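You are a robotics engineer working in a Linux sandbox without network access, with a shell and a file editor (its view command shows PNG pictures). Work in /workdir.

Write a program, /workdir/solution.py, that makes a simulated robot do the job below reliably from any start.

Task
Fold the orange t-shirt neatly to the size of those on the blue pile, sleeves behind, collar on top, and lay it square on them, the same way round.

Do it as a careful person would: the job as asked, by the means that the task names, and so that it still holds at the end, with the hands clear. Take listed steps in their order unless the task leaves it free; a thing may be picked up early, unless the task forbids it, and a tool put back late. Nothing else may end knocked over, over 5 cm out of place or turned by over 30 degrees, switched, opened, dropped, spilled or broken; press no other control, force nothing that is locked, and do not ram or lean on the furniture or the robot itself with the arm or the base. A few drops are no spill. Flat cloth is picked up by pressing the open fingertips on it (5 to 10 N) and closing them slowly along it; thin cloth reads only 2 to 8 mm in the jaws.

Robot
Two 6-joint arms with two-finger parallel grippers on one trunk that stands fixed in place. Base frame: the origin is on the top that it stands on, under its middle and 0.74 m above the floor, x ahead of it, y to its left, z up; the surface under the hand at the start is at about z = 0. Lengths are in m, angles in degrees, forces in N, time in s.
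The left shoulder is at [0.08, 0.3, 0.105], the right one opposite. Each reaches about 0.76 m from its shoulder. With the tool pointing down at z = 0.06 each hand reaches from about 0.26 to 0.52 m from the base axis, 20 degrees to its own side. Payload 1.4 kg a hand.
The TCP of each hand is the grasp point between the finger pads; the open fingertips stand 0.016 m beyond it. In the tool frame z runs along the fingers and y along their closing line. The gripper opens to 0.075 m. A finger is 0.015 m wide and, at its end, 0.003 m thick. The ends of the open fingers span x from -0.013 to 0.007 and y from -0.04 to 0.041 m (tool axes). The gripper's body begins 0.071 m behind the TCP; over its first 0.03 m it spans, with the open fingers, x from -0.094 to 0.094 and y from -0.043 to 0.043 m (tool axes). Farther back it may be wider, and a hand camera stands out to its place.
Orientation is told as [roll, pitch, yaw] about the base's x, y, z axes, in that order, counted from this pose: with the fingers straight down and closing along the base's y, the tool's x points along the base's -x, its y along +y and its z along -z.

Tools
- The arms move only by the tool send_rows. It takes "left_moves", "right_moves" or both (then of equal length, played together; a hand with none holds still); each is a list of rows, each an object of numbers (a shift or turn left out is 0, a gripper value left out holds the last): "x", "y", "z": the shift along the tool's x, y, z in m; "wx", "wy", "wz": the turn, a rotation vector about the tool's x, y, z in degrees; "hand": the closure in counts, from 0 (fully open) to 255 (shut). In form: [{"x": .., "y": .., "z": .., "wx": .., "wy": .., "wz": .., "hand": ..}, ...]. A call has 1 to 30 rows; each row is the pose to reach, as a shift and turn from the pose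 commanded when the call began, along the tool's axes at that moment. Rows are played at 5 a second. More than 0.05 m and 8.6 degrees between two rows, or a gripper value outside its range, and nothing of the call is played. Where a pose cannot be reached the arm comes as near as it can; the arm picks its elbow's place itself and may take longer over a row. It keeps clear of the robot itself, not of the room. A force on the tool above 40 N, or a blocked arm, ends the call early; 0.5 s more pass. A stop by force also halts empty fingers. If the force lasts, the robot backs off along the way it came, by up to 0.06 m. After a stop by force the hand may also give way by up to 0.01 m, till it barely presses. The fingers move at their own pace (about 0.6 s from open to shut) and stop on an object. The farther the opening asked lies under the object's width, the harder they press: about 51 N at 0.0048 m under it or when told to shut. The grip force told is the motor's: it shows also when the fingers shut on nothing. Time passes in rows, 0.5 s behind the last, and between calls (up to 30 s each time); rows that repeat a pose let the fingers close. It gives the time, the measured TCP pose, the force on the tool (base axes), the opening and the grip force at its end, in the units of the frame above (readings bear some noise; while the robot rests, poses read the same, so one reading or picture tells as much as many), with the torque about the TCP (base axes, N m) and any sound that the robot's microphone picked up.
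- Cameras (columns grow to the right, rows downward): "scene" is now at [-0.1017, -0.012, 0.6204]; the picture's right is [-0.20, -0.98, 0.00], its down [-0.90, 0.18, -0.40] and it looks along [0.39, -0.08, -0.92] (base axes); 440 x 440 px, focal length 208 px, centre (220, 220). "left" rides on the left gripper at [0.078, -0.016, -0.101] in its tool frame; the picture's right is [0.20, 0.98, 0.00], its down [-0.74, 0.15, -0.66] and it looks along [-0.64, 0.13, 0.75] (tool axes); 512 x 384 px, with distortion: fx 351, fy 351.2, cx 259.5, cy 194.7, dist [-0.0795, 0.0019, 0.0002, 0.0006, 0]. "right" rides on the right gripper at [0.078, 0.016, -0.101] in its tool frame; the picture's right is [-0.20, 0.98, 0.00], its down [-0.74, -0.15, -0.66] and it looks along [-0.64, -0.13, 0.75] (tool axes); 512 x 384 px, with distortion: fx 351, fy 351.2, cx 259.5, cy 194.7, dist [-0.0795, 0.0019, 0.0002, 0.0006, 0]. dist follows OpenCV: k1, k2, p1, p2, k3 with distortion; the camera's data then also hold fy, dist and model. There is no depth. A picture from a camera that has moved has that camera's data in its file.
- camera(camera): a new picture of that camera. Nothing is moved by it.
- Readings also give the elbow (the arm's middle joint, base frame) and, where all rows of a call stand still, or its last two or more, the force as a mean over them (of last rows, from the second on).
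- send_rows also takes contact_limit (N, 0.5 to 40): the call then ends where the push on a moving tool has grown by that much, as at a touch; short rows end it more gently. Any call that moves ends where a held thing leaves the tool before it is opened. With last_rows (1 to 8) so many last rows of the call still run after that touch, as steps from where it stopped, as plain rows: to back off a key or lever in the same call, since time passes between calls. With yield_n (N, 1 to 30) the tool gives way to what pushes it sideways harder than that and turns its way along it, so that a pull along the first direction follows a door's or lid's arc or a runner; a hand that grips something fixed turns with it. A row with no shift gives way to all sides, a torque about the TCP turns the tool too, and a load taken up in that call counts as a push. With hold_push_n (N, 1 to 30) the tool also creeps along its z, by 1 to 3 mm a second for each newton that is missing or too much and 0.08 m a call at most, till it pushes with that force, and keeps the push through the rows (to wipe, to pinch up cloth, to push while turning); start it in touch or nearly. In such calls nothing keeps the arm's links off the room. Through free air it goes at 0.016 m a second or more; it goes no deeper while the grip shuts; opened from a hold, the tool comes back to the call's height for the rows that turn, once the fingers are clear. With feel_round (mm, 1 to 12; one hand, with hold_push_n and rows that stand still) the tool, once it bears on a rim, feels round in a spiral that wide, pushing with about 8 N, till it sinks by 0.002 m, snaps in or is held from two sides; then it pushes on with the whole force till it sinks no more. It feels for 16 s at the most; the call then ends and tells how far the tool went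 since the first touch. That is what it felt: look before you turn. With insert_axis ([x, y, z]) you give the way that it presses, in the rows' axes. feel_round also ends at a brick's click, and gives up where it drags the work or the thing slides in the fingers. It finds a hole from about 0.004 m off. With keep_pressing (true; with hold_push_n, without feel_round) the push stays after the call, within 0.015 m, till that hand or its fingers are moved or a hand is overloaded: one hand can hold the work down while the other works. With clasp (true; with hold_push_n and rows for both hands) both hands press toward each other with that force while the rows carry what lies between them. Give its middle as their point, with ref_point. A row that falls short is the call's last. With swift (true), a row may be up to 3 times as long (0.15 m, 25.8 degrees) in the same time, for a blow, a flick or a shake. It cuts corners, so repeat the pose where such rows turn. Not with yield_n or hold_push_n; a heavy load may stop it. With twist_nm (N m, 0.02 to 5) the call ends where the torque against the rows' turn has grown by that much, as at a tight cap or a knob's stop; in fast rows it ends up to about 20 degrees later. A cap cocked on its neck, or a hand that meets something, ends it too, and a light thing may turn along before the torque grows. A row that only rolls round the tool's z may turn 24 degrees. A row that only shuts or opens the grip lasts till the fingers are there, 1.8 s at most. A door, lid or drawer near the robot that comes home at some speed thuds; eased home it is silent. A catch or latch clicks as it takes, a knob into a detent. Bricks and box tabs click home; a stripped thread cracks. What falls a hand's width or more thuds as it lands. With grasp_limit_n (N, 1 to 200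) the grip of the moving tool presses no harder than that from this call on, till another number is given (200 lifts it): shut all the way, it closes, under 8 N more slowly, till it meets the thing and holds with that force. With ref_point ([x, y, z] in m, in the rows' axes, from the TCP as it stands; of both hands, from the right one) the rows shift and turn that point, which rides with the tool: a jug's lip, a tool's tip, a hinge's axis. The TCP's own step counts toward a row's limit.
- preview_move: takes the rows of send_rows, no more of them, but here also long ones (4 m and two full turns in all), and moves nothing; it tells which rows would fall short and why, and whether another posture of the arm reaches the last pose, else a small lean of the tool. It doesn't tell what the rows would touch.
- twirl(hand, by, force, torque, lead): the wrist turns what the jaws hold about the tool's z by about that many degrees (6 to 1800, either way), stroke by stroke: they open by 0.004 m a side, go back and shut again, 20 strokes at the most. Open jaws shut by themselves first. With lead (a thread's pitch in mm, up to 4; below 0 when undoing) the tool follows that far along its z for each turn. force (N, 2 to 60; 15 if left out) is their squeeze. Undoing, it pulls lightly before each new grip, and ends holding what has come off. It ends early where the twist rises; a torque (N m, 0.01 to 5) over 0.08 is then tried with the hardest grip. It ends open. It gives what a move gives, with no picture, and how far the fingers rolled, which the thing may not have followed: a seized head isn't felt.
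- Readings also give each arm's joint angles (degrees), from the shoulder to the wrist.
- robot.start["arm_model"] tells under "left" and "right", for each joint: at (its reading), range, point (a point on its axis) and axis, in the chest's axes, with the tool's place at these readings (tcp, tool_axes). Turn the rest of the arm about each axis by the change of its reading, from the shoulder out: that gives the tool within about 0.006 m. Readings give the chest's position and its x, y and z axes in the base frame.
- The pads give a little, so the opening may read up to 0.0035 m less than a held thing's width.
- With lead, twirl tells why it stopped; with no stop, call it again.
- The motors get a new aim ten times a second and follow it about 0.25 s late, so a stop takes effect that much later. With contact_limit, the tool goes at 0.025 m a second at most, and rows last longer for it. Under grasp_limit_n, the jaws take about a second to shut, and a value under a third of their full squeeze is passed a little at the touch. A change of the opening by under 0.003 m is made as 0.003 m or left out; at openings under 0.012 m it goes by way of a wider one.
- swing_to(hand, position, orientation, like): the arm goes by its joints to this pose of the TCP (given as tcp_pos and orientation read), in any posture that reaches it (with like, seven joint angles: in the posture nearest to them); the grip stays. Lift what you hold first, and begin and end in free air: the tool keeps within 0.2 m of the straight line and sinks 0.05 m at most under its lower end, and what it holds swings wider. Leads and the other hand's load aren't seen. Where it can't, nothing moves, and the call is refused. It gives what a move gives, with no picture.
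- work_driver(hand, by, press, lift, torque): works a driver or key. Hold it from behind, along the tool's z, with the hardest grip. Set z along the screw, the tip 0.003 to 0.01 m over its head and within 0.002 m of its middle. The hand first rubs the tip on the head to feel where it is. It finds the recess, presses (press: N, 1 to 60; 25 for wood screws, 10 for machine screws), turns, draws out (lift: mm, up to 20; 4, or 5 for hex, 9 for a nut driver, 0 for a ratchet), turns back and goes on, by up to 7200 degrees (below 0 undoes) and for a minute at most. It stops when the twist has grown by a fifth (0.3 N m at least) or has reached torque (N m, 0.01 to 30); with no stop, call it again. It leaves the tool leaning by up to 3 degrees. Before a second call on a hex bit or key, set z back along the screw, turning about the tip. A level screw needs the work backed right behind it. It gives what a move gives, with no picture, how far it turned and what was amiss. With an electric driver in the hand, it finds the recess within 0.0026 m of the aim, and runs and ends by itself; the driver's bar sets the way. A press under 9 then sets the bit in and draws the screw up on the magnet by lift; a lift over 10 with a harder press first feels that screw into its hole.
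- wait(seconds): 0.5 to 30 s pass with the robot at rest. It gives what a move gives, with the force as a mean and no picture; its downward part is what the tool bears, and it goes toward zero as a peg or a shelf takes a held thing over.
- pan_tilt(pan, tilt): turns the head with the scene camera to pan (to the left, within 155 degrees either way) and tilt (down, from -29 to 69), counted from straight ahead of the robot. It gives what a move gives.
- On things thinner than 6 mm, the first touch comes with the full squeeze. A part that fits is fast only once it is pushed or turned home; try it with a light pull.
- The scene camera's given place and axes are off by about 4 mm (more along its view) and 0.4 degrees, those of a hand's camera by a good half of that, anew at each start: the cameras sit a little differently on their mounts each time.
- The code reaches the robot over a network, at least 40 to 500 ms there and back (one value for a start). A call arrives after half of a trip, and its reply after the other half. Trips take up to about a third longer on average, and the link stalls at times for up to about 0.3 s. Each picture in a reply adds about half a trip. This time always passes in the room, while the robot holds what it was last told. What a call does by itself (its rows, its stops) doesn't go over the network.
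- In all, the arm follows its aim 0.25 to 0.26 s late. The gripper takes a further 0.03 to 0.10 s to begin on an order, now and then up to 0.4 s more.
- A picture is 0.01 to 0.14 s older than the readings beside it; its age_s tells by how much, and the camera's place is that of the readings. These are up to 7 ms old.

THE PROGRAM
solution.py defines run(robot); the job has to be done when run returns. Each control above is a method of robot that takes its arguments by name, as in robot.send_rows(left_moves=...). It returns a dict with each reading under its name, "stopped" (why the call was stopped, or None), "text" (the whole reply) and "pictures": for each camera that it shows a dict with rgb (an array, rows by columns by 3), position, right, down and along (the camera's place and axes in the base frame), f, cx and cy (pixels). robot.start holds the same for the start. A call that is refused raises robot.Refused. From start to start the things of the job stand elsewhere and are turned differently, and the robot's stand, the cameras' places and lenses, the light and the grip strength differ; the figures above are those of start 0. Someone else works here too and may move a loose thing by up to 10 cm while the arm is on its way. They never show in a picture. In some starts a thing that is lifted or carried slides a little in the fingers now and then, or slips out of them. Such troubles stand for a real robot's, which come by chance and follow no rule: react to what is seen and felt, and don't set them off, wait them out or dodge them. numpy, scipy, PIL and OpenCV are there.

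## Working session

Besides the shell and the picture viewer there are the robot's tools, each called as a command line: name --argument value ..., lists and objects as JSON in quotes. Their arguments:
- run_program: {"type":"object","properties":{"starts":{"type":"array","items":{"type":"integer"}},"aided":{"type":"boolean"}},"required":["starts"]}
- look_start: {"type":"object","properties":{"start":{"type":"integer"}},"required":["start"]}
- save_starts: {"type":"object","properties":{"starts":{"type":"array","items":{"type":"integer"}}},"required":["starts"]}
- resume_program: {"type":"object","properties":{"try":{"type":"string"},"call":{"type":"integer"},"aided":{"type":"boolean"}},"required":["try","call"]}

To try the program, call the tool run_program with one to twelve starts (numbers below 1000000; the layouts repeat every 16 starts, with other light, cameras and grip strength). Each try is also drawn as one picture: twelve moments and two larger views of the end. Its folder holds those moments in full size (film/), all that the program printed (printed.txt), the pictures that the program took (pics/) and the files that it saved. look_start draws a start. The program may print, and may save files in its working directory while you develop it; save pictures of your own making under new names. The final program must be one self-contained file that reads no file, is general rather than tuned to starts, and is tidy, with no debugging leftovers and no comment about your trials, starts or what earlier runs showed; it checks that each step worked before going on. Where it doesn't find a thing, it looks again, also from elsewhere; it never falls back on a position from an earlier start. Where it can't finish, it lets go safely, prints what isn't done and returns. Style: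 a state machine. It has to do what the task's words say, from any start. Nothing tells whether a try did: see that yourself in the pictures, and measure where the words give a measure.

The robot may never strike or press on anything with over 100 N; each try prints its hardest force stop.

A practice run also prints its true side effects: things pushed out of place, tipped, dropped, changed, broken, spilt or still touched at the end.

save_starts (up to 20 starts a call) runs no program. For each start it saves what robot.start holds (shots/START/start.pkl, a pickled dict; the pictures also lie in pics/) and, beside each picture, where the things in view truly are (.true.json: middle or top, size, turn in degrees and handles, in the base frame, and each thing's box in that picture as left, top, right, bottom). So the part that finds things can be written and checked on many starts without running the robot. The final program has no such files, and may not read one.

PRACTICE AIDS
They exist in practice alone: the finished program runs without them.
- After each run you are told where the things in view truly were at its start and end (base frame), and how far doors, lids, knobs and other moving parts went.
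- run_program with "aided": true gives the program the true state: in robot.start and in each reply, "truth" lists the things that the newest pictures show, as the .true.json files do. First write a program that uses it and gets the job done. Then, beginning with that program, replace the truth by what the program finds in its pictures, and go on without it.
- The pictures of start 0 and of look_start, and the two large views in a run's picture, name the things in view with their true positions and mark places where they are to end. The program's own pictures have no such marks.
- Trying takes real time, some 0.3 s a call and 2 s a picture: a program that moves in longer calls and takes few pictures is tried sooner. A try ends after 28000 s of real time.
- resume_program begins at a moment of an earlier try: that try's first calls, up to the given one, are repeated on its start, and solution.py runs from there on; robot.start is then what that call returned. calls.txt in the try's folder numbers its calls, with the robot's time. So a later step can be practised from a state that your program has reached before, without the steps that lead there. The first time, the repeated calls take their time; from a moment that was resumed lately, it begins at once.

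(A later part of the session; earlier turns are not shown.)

View /tmp/b.png

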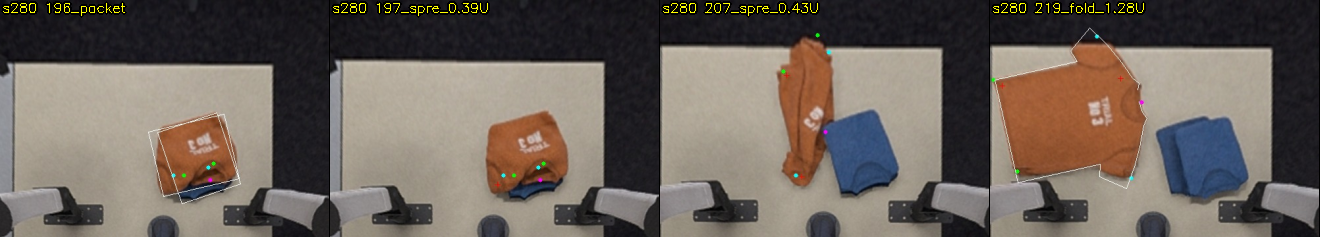

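View /tmp/a.png

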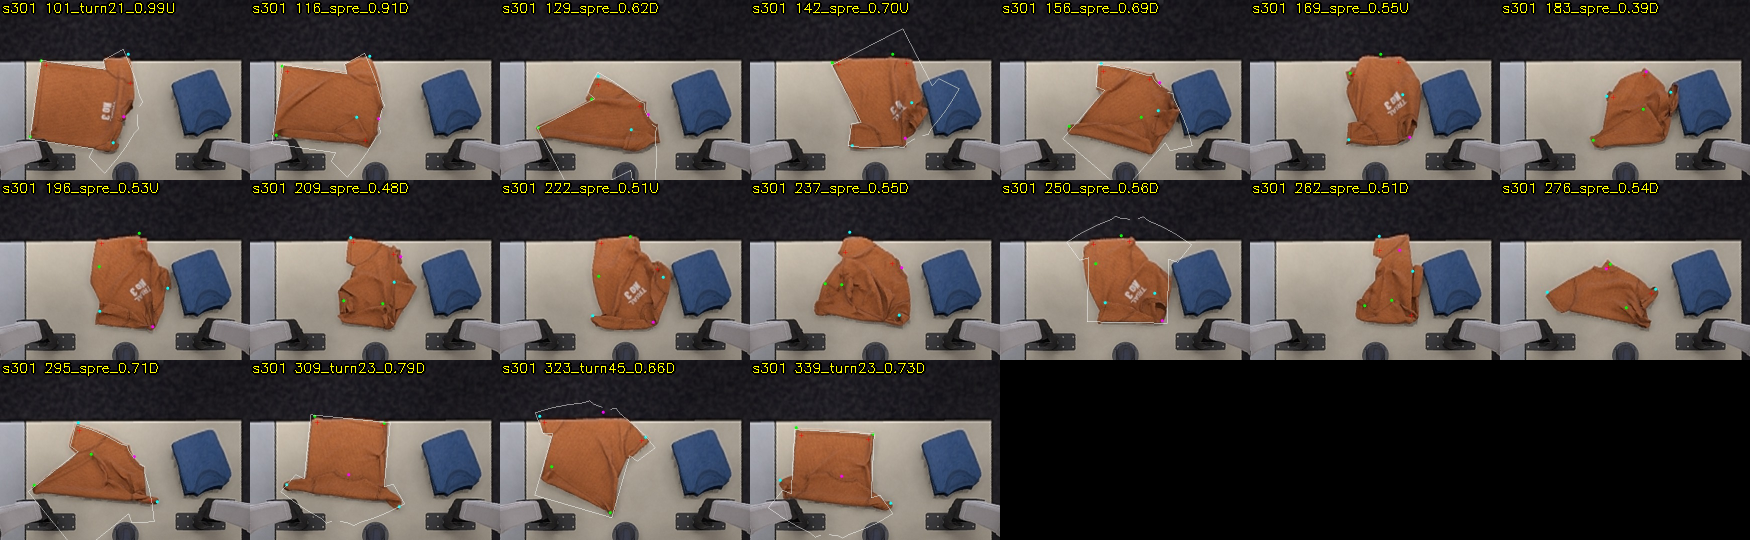

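```bash
cd /workdir && wc -l src/*.py && cat src/f_job.py
```

```text
   383 src/a_arm.py
   136 src/b_see.py
   242 src/c_things.py
   301 src/d_moves.py
   224 src/e_plan.py
   196 src/e_tocarry.py
   410 src/f_job.py
  1892 total


# ---------------------------------------------------------------- the job

HEAD_POSES = ((0, 55), (30, 55), (-30, 55), (0, 38))
CORNER_BITE = 0.028
HEAP_AREA = 0.042
FLAT_SCORE, FOLD_SCORE = 0.97, 0.8          # metres of outline that fit: on a flat shirt, and enough for the first fold
SIDE_HOLD_SCORE, AGAIN_SCORE = 0.76, 0.85   # enough for a hold by one side, and for the same kind of hold once more
STRIP_LENGTHS, PACKET_LENGTHS, PACKET_WIDTHS = (0.39, 0.46), (0.205, 0.252), (0.165, 0.213)     # these are good enough
LOOSE_WIDTHS = np.array([-0.01, 0.04])      # and so is this on the table, beyond the width between the folds
OVERHANG, LOOSE_OVERHANG = 0.018, 0.028
CURLED_LENGTH = 0.215                       # a shorter packet may have its collar curled back
EDGE_MISS, COLLAR_ASIDE = 0.023, 0.03       # at most this far from the pile's edges, and from the packet's middle
MOST_LANDING_ERROR = np.array([0.02, 0.02, 0.08])
MOST_LAYS, MOST_SLIDES, MOST_CARRIES, MOST_ADJUSTMENTS, MOST_TROUBLES = 60, 3, 3, 3, 24
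LAYS_PER_ROUND = 8                          # a new start from the heap takes about this many


class Take:
    """A way to take the shirt up: the state that does it, the grips, and where the shirt is then laid."""

    def __init__(self, state, grips, lay, patch, hold=None, trusts=None):
        self.state, self.grips, self.lay, self.patch, self.hold, self.trusts = state, grips, lay, patch, hold, trusts
        self.spots = [grip.spot for grip in grips.values()]

    def feasible(self, hands):
        line = self.spots[0] - self.spots[-1]
        turn = self.lay.slant - heading(-left_of(line)) if line.any() else 0.0
        try:
            choose_frames(hands, self.grips, self.lay.ends(np.linalg.norm(line)), turn)
        except Trouble:
            return False
        return True

    def repeats(self, missed):
        return any(len(old) == len(self.spots) and np.abs(np.subtract(old, self.spots)).max() < 0.02 for old in missed)


def kind_of(hold):
    return next((kind for kind in (TOP_HOLDS, HEM_HOLDS, SIDE_HOLDS) if hold in kind), None)


class Job:
    """The state machine: each state is a method that does one step and returns the next state."""

    def __init__(self, robot):
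        self.robot, self.table = robot, Table()
        self.hands = Hands(robot, self.table)
        self.head = self.planner = self.picture = self.shirt = self.take = self.packet = self.way = None
        self.floor = 0.0                    # the height of what the shirt lies on
        self.down = None                    # the way from collar to hem, where the last step tells it
        self.missed = []                    # spots at which the cloth, as it lies now, could not be pinched
        self.ends = []                      # where the hands last let go, and how surely each held a corner
        self.fold_error = 0.0               # how much too far out the first fold has come to lie at the shoulder
        self.strip_width = STRIP_WIDTH
        self.shortfall = 0.0                # how much too short the packet has come out of the cross fold
        self.landing_error = np.zeros(3)    # how far along, aside and round from its aim the packet has come to lie
        self.holds_used, self.troubled = [], []
        self.lays = self.slides = self.carries = 0
        self.resume = self.assess

    # ---- looking

    def look(self):
        """A top view of the shirt with the hands out of the way; the head turns till shirt and pile are both seen."""
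        park(self.hands)
        for head in HEAD_POSES:
            if head != self.head:
                self.robot.pan_tilt(pan=head[0], tilt=head[1])
                self.head = head
            self.take_picture()
            cloth = MAP_XY[orange_patch(top_view(self.picture, self.table.pile_top))]
            if self.table.pile is not None and len(cloth) * CELL ** 2 > 0.005:
                if self.planner is None or np.linalg.norm(self.table.pile.centre - self.planner.pile.centre) > 0.02:
                    self.planner = Planner(self.hands)
                    self.strip_width = suitable_strip_width(self.planner)
                    pile = self.table.pile  # DBG
                    self.robot.note("WIDTH", self.strip_width)  # DBG
                    self.robot.note("pile", pile.centre.round(3), np.degrees(heading(pile.axis)).round(), pile.length, pile.width, self.table.far, self.table.edge, self.table.room)  # DBG
                self.floor = self.table.floor(cloth.mean(0))
                return top_view(self.picture, self.floor + CLOTH_TOP)
        raise Trouble("the shirt or the pile is not to be seen")

    def take_picture(self):
        self.picture, table = self.hands.picture("scene"), self.table
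        if table.pile is None:
            measure_table(table, self.picture)
            table.pile = find_pile(self.picture, table.pile_top)
        else:
            table.pile = track_pile(self.picture, table.pile, table.pile_top)

    def goal(self, error=(0, 0, 0)):
        """The packet's place on the pile, less this error; its axis points away from the collar."""
        goal = self.packet.moved(self.table.pile.centre, -self.table.pile.axis)
        return goal.moved(goal.point(-error[0], -error[1]), direction(heading(goal.axis) - error[2]))

    # ---- getting the shirt flat

    def assess(self):
        """Chooses the best thing to do with the shirt as it lies, of those that the arms can do."""
        view = self.look()
        self.shirt = Shirt(view, self.table, self.down)
        if self.shirt.score < 0.55 and self.down is not None:
            self.shirt, self.down = Shirt(view, self.table), None
        shirt = self.shirt  # DBG
        self.robot.note("FIT %.2f up %d exp %d" % (shirt.score, shirt.face_up, self.down is not None), [float(round(shirt.shows(uv, 0.05), 2)) for uv in HANDLES], "hem %.2f" % shirt.shows([0, SHIRT_LENGTH], 0.15, 0.022))  # DBG
        self.lays, self.slides, self.carries = self.lays + 1, 0, 0
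        if self.lays > MOST_LAYS:
            return self.give_up
        handles, doubts = self.open_handles()
        for self.take in itertools.chain(self.takes_to_fold(handles, doubts), self.takes_to_turn(handles, doubts), self.takes_to_spread()):
            if not self.take.repeats(self.missed) and self.take.feasible(self.hands):
                save_top(self.robot, view, "%s%s_%.2f%s" % (self.take.state.__name__[:4], "" if self.take.hold is None else "%d%d" % self.take.hold, shirt.score, "U" if shirt.face_up else "D"), self.take.spots, [shirt.point(SHIRT_OUTLINE)] if shirt.score > 0.55 else [])  # DBG
                return self.take.state
        self.missed = []
        raise Trouble("no hand can get at the shirt")

    def open_handles(self):
        """Grips for the shoulders, hem corners and sleeves, and how much it tells against each that it doesn't lie open."""
        shirt, corners, handles, doubts = self.shirt, corners_of(self.shirt.patch), {}, {}
        hem_open = shirt.shows([0, SHIRT_LENGTH], 0.15, within=0.022 if shirt.score < FOLD_SCORE else 0.036)
        for k, uv in enumerate(HANDLES):
            if not corners or shirt.score < (0.55 if self.down is not None else 0.6 if k in HEMS else 0.66):
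                continue
            if k in SHOULDERS:
                spots = shirt.point(uv + np.outer(np.arange(0, 0.05, 0.005), [0, 1]))
                covered = (sample(shirt.depth, spots) > 0.012) & (self.table.inside(spots) > 0.01) & (sample(self.planner.clear, spots) > 0.035)
                grip = Grip(spots[covered.argmax()], shirt.down)
                doubt = 6 * (0.8 - shirt.shows(uv, 0.045)) if covered.any() else BARRED
            else:
                grips = [Grip(tip + CORNER_BITE * inward, inward) for tip, inward, _ in corners]
                astray = [np.linalg.norm(grip.spot - shirt.point(uv)) for grip in grips]
                grip = grips[np.argmin(astray)]
                doubt = max(100 * (min(astray) - 0.04), 8 * (0.5 - hem_open)) if k in HEMS else 100 * (min(astray) - 0.06)
            if doubt <= np.clip(15 * (shirt.score - 0.68), 0, 3.5):
                handles[k], doubts[k] = grip, max(doubt, 0)
        return handles, doubts

    def takes_to_fold(self, handles, doubts):
        shirt, planner, nearer = self.shirt, self.planner, self.fold_error + (STRIP_WIDTH - self.strip_width) / 2
        shoulder, sleeve = np.array([FOLD_HOLD[0] - [nearer, 0], SLEEVE_HOLD]) * [planner.first_side, 1]
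        hem = HEMS[planner.first_side > 0]
        leniency = 0.02 * self.lays
        self.robot.note("fold? hem", doubts.get(hem), "shoulder %.2f sleeve %.2f" % (shirt.shows(shoulder, 0.06), shirt.shows(sleeve, 0.08, within=0.025)))  # DBG
        if (shirt.face_up and shirt.score > FOLD_SCORE and doubts.get(hem, BARRED) <= leniency
                and min(shirt.shows(shoulder, 0.06), shirt.shows(sleeve, 0.08, within=0.025)) > 0.75 - leniency):
            grips = planner.by_hand([Grip(shirt.point(shoulder), shirt.across, opening=0.04, slack=15, border=False), handles[hem]])
            if planner.pair_cost(*(grip.spot for grip in grips)) < 3 + 5 * leniency:
                yield Take(self.fold_first_side, dict(zip(SIDES, grips)), planner.fold_lay, shirt.patch)

    def takes_to_turn(self, handles, doubts):
        """Two of the handles, those first that lead to the first fold soonest and haven't just been tried."""
        costs, score, used = {}, self.shirt.score, self.holds_used
        for hold, to_go in self.planner.to_go.items():
            in_a_row = len(list(itertools.takewhile(lambda old: kind_of(old) == kind_of(hold), used[::-1])))
            too_rumpled = hold in SIDE_HOLDS and score < SIDE_HOLD_SCORE and used
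            if set(hold) <= set(handles) and in_a_row < (2 if score > AGAIN_SCORE else 1) and not too_rumpled:
                costs[hold] = to_go + self.planner.pair_cost(*(handles[k].spot for k in hold)) + sum(doubts[k] for k in hold)
                costs[hold] += 14 * max(0, FLAT_SCORE - score) * (hold in SIDE_HOLDS) + 0.8 * used[-8:].count(hold)
                costs[hold] += 3 * bool(in_a_row and (hold not in SIDE_HOLDS or hold == used[-1]))
        self.robot.note("holds", {k: float(c.round(1)) for k, c in costs.items() if c < BARRED}, "doubts", {k: round(float(c), 1) for k, c in doubts.items()})  # DBG
        for hold in sorted(costs, key=costs.get):
            if costs[hold] < BARRED:
                yield Take(self.turn_over, {side: handles[k] for side, k in zip(SIDES, hold)}, self.planner.best_lay[hold],
                           self.shirt.patch, hold=hold)

    def takes_to_spread(self):
        """Two points far apart that are likely corners of the shirt, or else one that a hand can get."""
        heaped = self.shirt.patch.sum() * CELL ** 2 < HEAP_AREA
        patch = orange_patch(top_view(self.picture, self.floor + HEAP_TOP)) if heaped else self.shirt.patch
        tips, inwards, sharpness = map(np.array, zip(*corners_of(patch)))
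        bite, opening, rise = (0.035, 0.065, 0.002) if heaped else (CORNER_BITE, 0.048, 0.0)
        grips = [Grip(spot, inward, opening, floor=self.table.floor(spot) + rise) for spot, inward in zip(tips + bite * inwards, inwards)]
        hung = distance_to_segment(tips, self.ends[0][0], self.ends[-1][0] + 1e-6) if self.ends else np.ones(len(tips))
        trusts, fresh = 0.3 * sharpness + 0.7 * hung / hung.max(), np.ones(len(tips), bool)
        for end, trust in self.ends:
            held = np.linalg.norm(tips - end, axis=1) < 0.06
            trusts[held], fresh[held] = trust * (0.8 + 0.2 * sharpness[held]), False
        merits = {}
        for i, j in itertools.permutations(range(len(grips)), 2):
            span = np.linalg.norm(grips[i].spot - grips[j].spot)
            if span > 0.12 and (fresh[i] or fresh[j]):
                merits[("left", i), ("right", j)] = (trusts[i] + trusts[j] + min(span, 0.45)
                                                     - 0.5 * self.planner.pair_cost(grips[i].spot, grips[j].spot))
        for side, k in itertools.product(SIDES, range(len(grips))):
            merits[(side, k),] = trusts[k] - 2 - 0.3 * sample(self.planner.pinching[side], grips[k].spot)
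        for picks in sorted(merits, key=merits.get, reverse=True):
            yield Take(self.spread, {side: grips[k] for side, k in picks}, self.planner.usual_lay, None if heaped else patch,
                       trusts=[trusts[k] for _, k in picks])

    def pick_up(self):
        self.missed.append(self.take.spots)
        pinch(self.hands, self.take.grips, self.take.patch)
        self.ends, self.missed, self.down = [], [], None
        return Held(self.hands, tuple(self.take.grips))

    def spread(self):
        """Hangs the cloth up by two of its corners and lays it out."""
        held = self.pick_up()
        held.hang(self.take.lay, 0.43, 0.04)
        wide, depth = held.span > 0.455, loose_depth(held.span)
        lay, held.span = self.planner.loose_lay(held.span)
        held.lay_down(lay, depth)
        let_go(self.hands, held.sides)
        self.ends = [(lay.ends(held.span)[side], trust * (0.95 if wide else 0.55)) for side, trust in zip(held.sides, self.take.trusts)]
        self.holds_used.append(None)
        return self.assess

    def turn_over(self):
        """Hangs the shirt up by two of its handles and lays it down flat."""
        lay, points = self.take.lay, HANDLES[list(self.take.hold)]
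        held = self.pick_up()
        self.holds_used.append(self.take.hold)
        held.hang(lay, hanging_depth(points), 0.015)
        held.lay_down(lay, hanging_depth(points))
        let_go(self.hands, SIDES)
        self.ends, self.down = [(end, 0.6) for end in lay.ends(held.span).values()], lay.way(points, [0, 1])
        return self.assess

    # ---- folding

    def fold_first_side(self):
        """Hangs the shirt up by the first fold's line and lays it face down, that side on its back."""
        lay, hold = self.take.lay, self.planner.fold_hold
        held = self.pick_up()
        self.holds_used = []
        held.hang(lay, hanging_depth(hold), 0.008)
        held.lay_down(lay, hanging_depth(hold))
        self.down, hem_hand = lay.way(hold, [0, 1]), other(self.planner.collar_hand)
        fold_over(self.hands, lay.way(hold, [-self.planner.first_side, 0]), {hem_hand: HEM_HOLD[0] - self.strip_width / 2 - 0.004})
        let_go(self.hands, SIDES)
        return self.fold_second_side

    def fold_second_side(self):
        """Takes the far sleeve and hem corner and turns that side over."""
        view, planner = self.look(), self.planner
        shirt, mirror = Shirt(view, self.table, self.down, face_up=False), [planner.first_side, 1]
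        u, v = (shirt.own(outline_of(shirt.patch)) * mirror).T
        on_edge, ends = (u > 0.04) & (v > 0.06) & (v < 0.39), np.array([0.05, 0.41])
        edge = np.polyval(np.polyfit(v[on_edge], u[on_edge], 1), ends) if on_edge.sum() > 50 else 0 * ends
        line = shirt.point(np.c_[edge - edge.mean() / 2 - 0.75 * self.strip_width, ends] * mirror)
        sleeve, hem = np.argmax(-u - (v > 0.22)), np.argmax(v - u)
        spots = shirt.point(np.array([[u[sleeve] + 0.028, v[sleeve]], [u[hem] + 0.02, v[hem] - 0.014]]) * mirror)
        self.robot.note("FOLD1 fit %.2f" % shirt.score, "edge", edge.round(3), "sleeve %.3f %.3f hem %.3f %.3f" % (u[sleeve], v[sleeve], u[hem], v[hem]))  # DBG
        save_top(self.robot, view, "second_%.2f" % shirt.score, spots, [shirt.point(SHIRT_OUTLINE), line])  # DBG
        errors = edge - self.strip_width / 2 - FOLD_BULGE
        if (shirt.score < 0.72 or not -0.18 < u[hem] < -0.13 or v[hem] < 0.39
                or shirt.shows(SLEEVE_HOLD * [-planner.first_side, 1], 0.07, within=0.015) < 0.75):
            return self.assess
        if (np.abs(errors) > [0.02, 0.03]).any():
            self.fold_error = np.clip(self.fold_error + 0.5 * errors[0], -0.012, 0.012)
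            return self.assess
        self.down, inward, across = shirt.down, planner.first_side * shirt.across, left_of(unit(line[1] - line[0]))
        grips = {side: Grip(spot, inward, opening=0.04, slack=45) for side, spot in zip(SIDES, planner.by_hand(spots))}
        choose_frames(self.hands, grips, {side: grip.spot + STRIP_WIDTH * inward for side, grip in grips.items()})
        reach = {side: abs((grip.spot - line[0]) @ across) for side, grip in grips.items()}
        pinch(self.hands, grips, shirt.patch)
        fold_over(self.hands, inward, reach)
        let_go(self.hands, SIDES)
        return self.fold_across

    def fold_across(self):
        """Takes the strip's shoulders and carries them back to its hem, which brings the collar on top."""
        view = self.look()
        strip = Folded(self.picture, [0.008], -self.down)
        self.robot.note("STRIP", strip.centre.round(3), np.degrees(heading(strip.axis)).round(), "%.3f x %.3f fill %.2f over %.3f" % (strip.length, strip.width, strip.fill, strip.overhang))  # DBG
        save_top(self.robot, view, "strip", [], [strip.corners()[[0, 1, 2, 3, 0]]])  # DBG
        if not strip.neat(STRIP_LENGTHS, self.strip_width + LOOSE_WIDTHS, LOOSE_OVERHANG):
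            return self.assess
        self.down = -strip.axis
        grips, ends, rolls, frames = choose_crossing(self.hands, self.planner, strip, 2 * self.shortfall)
        spots = np.array([grips[side].spot for side in SIDES])
        goals = sight_goals(self.hands, trial_paths(ends[:, 1], frames, self.down), strip.patch)
        pinch(self.hands, grips, strip.patch)
        errors = np.stack([[grips[side].spot for side in SIDES] - spots, goals - ends[:, 1]], 1)
        ways = (cross_paths(grips, ends + shifts + nearer * strip.axis, rolls, frames)
                for shifts in (errors, errors * [[0], [1]], errors - errors.mean(0), 0) for nearer in (0, 0.02, 0.04))
        self.hands.follow(self.hands.first_open(ways), step=0.035)
        let_go(self.hands, SIDES, gap=0.035)
        return self.smooth

    def smooth(self):
        """Strokes the upper half toward the collar, which may have curled back."""
        view = self.look()
        packet = find_packet(self.picture, 0.0, -self.down)
        self.robot.note("CROSSED %.3f x %.3f fill %.2f over %.3f" % (packet.length, packet.width, packet.fill, packet.overhang))  # DBG
        save_top(self.robot, view, "crossed", [], [packet.corners()[[0, 1, 2, 3, 0]]])  # DBG
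        if packet.length > CURLED_LENGTH:
            return self.inspect
        start, end = (packet.point(packet.length / 2 - way, 0) for way in (0.125, 0.255))
        side = min(SIDES, key=lambda side: sample(self.planner.reach[side], np.array([start, end])).sum())
        grip = Grip(start, left_of(packet.axis), opening=0.055, slack=10, border=False)
        choose_frames(self.hands, {side: grip}, {side: end})
        stroke(self.hands, side, grip, end, 0.0, 0.008)
        return self.inspect

    # ---- laying it on the pile

    def inspect(self):
        """Measures the packet where it lies: the job is done, or it has to be moved, or folded anew."""
        view = self.look()
        self.packet = packet = find_packet(self.picture, self.floor, -self.down)
        self.down, pile = -packet.axis, self.table.pile
        miss = np.abs(pile.own(packet.corners()) - pile.own(pile.corners()[[2, 3, 0, 1]])).max()
        self.robot.note("PACKET %.3f x %.3f fill %.2f over %.3f" % (packet.length, packet.width, packet.fill, packet.overhang), "print", print_shows(view, orange_patch(view)), "miss %.3f" % miss, "off", self.goal().own(packet.centre).round(3), "turn %.0f" % np.degrees(nearest_turn(heading(packet.axis) - heading(-pile.axis), 0)))  # DBG
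        save_top(self.robot, top_view(self.picture, self.floor + 0.014), "packet", [], [packet.corners()[[0, 1, 2, 3, 0]], pile.corners()[[0, 1, 2, 3, 0]]])  # DBG
        self.robot.note("COLLAR %.3f" % collar_aside(view, packet))  # DBG
        limits = (PACKET_WIDTHS, OVERHANG) if self.floor else (self.strip_width + LOOSE_WIDTHS, LOOSE_OVERHANG)
        neat = packet.neat(PACKET_LENGTHS, *limits) and print_shows(view, orange_patch(view)) and collar_aside(view, packet) < COLLAR_ASIDE
        if self.floor:
            return self.finish if neat and miss < EDGE_MISS else self.learn
        if neat and self.carries < MOST_CARRIES:
            self.way = choose_carry(self.hands, self.planner, packet, self.goal(self.landing_error), self.slides < MOST_SLIDES)
            return self.carry if isinstance(self.way, Carry) else self.slide
        self.down = None
        return self.assess

    def learn(self):
        """The packet has not come to lie well enough on the pile: the next one is folded and aimed to make up for it."""
        packet, goal = self.packet, self.goal()
        if packet.fill > 0.88:
            error = np.r_[goal.own(packet.centre), nearest_turn(heading(packet.axis) - heading(goal.axis), 0)]
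            self.landing_error = np.clip(self.landing_error + 0.6 * error, -MOST_LANDING_ERROR, MOST_LANDING_ERROR)
            self.strip_width = np.clip(self.strip_width - 0.4 * (packet.width - PILE_SIZE[1]), LEAST_STRIP_WIDTH, STRIP_WIDTH + 0.008)
            self.shortfall = np.clip(self.shortfall + 0.5 * (PILE_SIZE[0] - packet.length), -0.01, 0.015)
        self.robot.note("LEARN", self.landing_error.round(3), self.strip_width, self.shortfall)  # DBG
        self.down = None
        return self.assess if self.lays < MOST_LAYS - LAYS_PER_ROUND else self.give_up

    def slide(self):
        """Slides the packet over the table to where both hands can take it up well."""
        slide, self.slides = self.way, self.slides + 1
        stroke(self.hands, slide.side, slide.grip, slide.place.centre, slide.turn, -0.008)
        self.down = -slide.place.axis
        return self.inspect

    def carry(self):
        """Carries the packet onto the pile, and sets it right there, as the scene camera sees it, before it lets go."""
        carry, goal = self.way, self.goal()
        pinch(self.hands, carry.grips, self.packet.patch, PACKET_LEVELS)
        self.carries, self.down = self.carries + 1, -goal.axis
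        carry.bring()
        for _ in range(MOST_ADJUSTMENTS):
            picture = self.hands.picture("scene")
            seen = seen_on_pile(picture, arm_pixels(picture, self.hands), goal, self.table.pile_top)
            self.robot.note("SEEN", seen and (goal.own(seen.centre).round(3), "%.0f" % np.degrees(nearest_turn(heading(seen.axis) - heading(goal.axis), 0)))); true_pose(self.robot)  # DBG
            if seen is None or np.abs(seen.corners() - goal.corners()).max() < 0.012 or not carry.adjust(seen, goal):
                break
        let_go(self.hands, SIDES, gap=0.035)
        return self.inspect

    # ---- endings and troubles

    def finish(self):
        print("The shirt is folded and lies square on the pile.")

    def after_trouble(self, state):
        """The state to go to when this one has failed; the later steps are tried again if the cloth still allows it."""
        self.troubled.append((state, self.lays))
        if state == self.give_up:
            return None
        if state != self.recover:
            again = {self.fold_second_side: state, self.fold_across: state, self.smooth: state, self.slide: self.inspect,
                     self.carry: self.inspect, self.inspect: self.inspect}
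            self.resume = again.get(state, self.assess) if self.troubled.count(self.troubled[-1]) < 3 else self.assess
        return self.recover if len(self.troubled) < MOST_TROUBLES else self.give_up

    def recover(self):
        self.put_down()
        return self.resume

    def give_up(self):
        print("Not done: the shirt does not lie neatly folded on the pile.")
        self.put_down()
        park(self.hands)

    def put_down(self):
        """Lays down what the hands hold and opens them."""
        hands = self.hands
        holding = tuple(side for side in SIDES if hands.holds(side))
        height = max((hands.tip(side)[2] for side in holding), default=0)
        try:
            if height > 0.2:
                park(hands, [side for side in SIDES if side not in holding])
                held = Held(hands, holding)
                lay, held.span = self.planner.loose_lay(held.span)
                held.lay_down(lay, np.clip(height - HANG_CLEAR, 0.3, 0.42))
            elif holding:
                spots = {side: hands.tip(side)[:2] for side in holding}
                hands.follow({side: [(at(spot, self.table.floor(spot) + 0.025), None, None)] for side, spot in spots.items()})
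        finally:
            hands.follow({side: [(hands.tip(side) + [0, 0, 0.003], None, FULL_OPENING)] * 3 for side in SIDES})


def run(robot):
    robot = Spy(robot)  # DBG
    job = Job(robot)
    state = job.assess
    while state is not None:
        robot.note("STATE", state.__name__)  # DBG
        if robot.clock > TIME_CAP and state == job.assess: print("CAP"); break  # DBG
        try:
            state = state()
        except (Trouble, robot.r.Refused) as trouble:
            robot.note("TROUBLE", trouble)  # DBG
            print(f"{state.__name__}: {trouble}")
            state = job.after_trouble(state)
        except Exception:  # DBG
            robot.note("EXC", traceback.format_exc()); print("EXC"); break  # DBG
```

```bash
cd /workdir && cat dev/mk.sh dev/cap.py dev/ed.py; ls dev | head -100; cat src/dbg.py 2>/dev/null | head -60
```

```text
#!/bin/bash
cd /workdir; cat src/*.py dev/dbg.py "$@" > solution.py; python3 -c "import ast;ast.parse(open('solution.py').read())"; date
TIME_CAP=720
import glob
def _p(f): return '/workdir/'+f if '.' in f else glob.glob('/workdir/src/'+f+'*.py')[0]
def sub(f,a,b):
    f=_p(f); s=open(f).read(); assert s.count(a)==1,(f,s.count(a),a); open(f,'w').write(s.replace(a,b))
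def cut(f,a,b,new):
    """replace from the start of a up to (not including) b"""
    f=_p(f); s=open(f).read(); i=s.index(a); j=s.index(b,i) if b else len(s); open(f,'w').write(s[:i]+new+s[j:])
__pycache__
a_arm_old.txt
big.py
body.py
body2.py
calib.py
cams.py
cap.py
cl.sh
cmp.py
cmp2.py
common.py
common_old.txt
crop.py
cx.py
dbg.py
dig.sh
dry.py
dry1.py
e1.py
e10.py
e11.py
e2.py
e3.py
e4.py
e5.py
e6.py
e7.py
e8.py
e9.py
ed.py
end0.py
exp1.py
exp10.py
exp11.py
exp12.py
exp13.py
exp14.py
exp15.py
exp16.py
exp17.py
exp18.py
exp19.py
exp2.py
exp20.py
exp21.py
exp22.py
exp23.py
exp24.py
exp25.py
exp26.py
exp27.py
exp28.py
exp29.py
exp3.py
exp30.py
exp31.py
exp32.py
exp4.py
exp5.py
exp6.py
exp7.py
exp8.py
exp9.py
fake.py
feas.py
feas2.py
fitcol.py
fitcol2.py
fitcol3.py
fk.py
flap.py
hz.py
kin.py
land.py
last.sh
lasts.py
layouts.py
ld.py
lib0.py
mk.sh
mont.py
onp.py
pick.py
pinches.py
pk_data.py
probe.py
pz.py
reachmap.py
res.py
seen1.py
sg.py
sheet.py
show.py
sl.py
spans.py
t_assess.py
t_bar.py
t_box.py
t_cal.py
```

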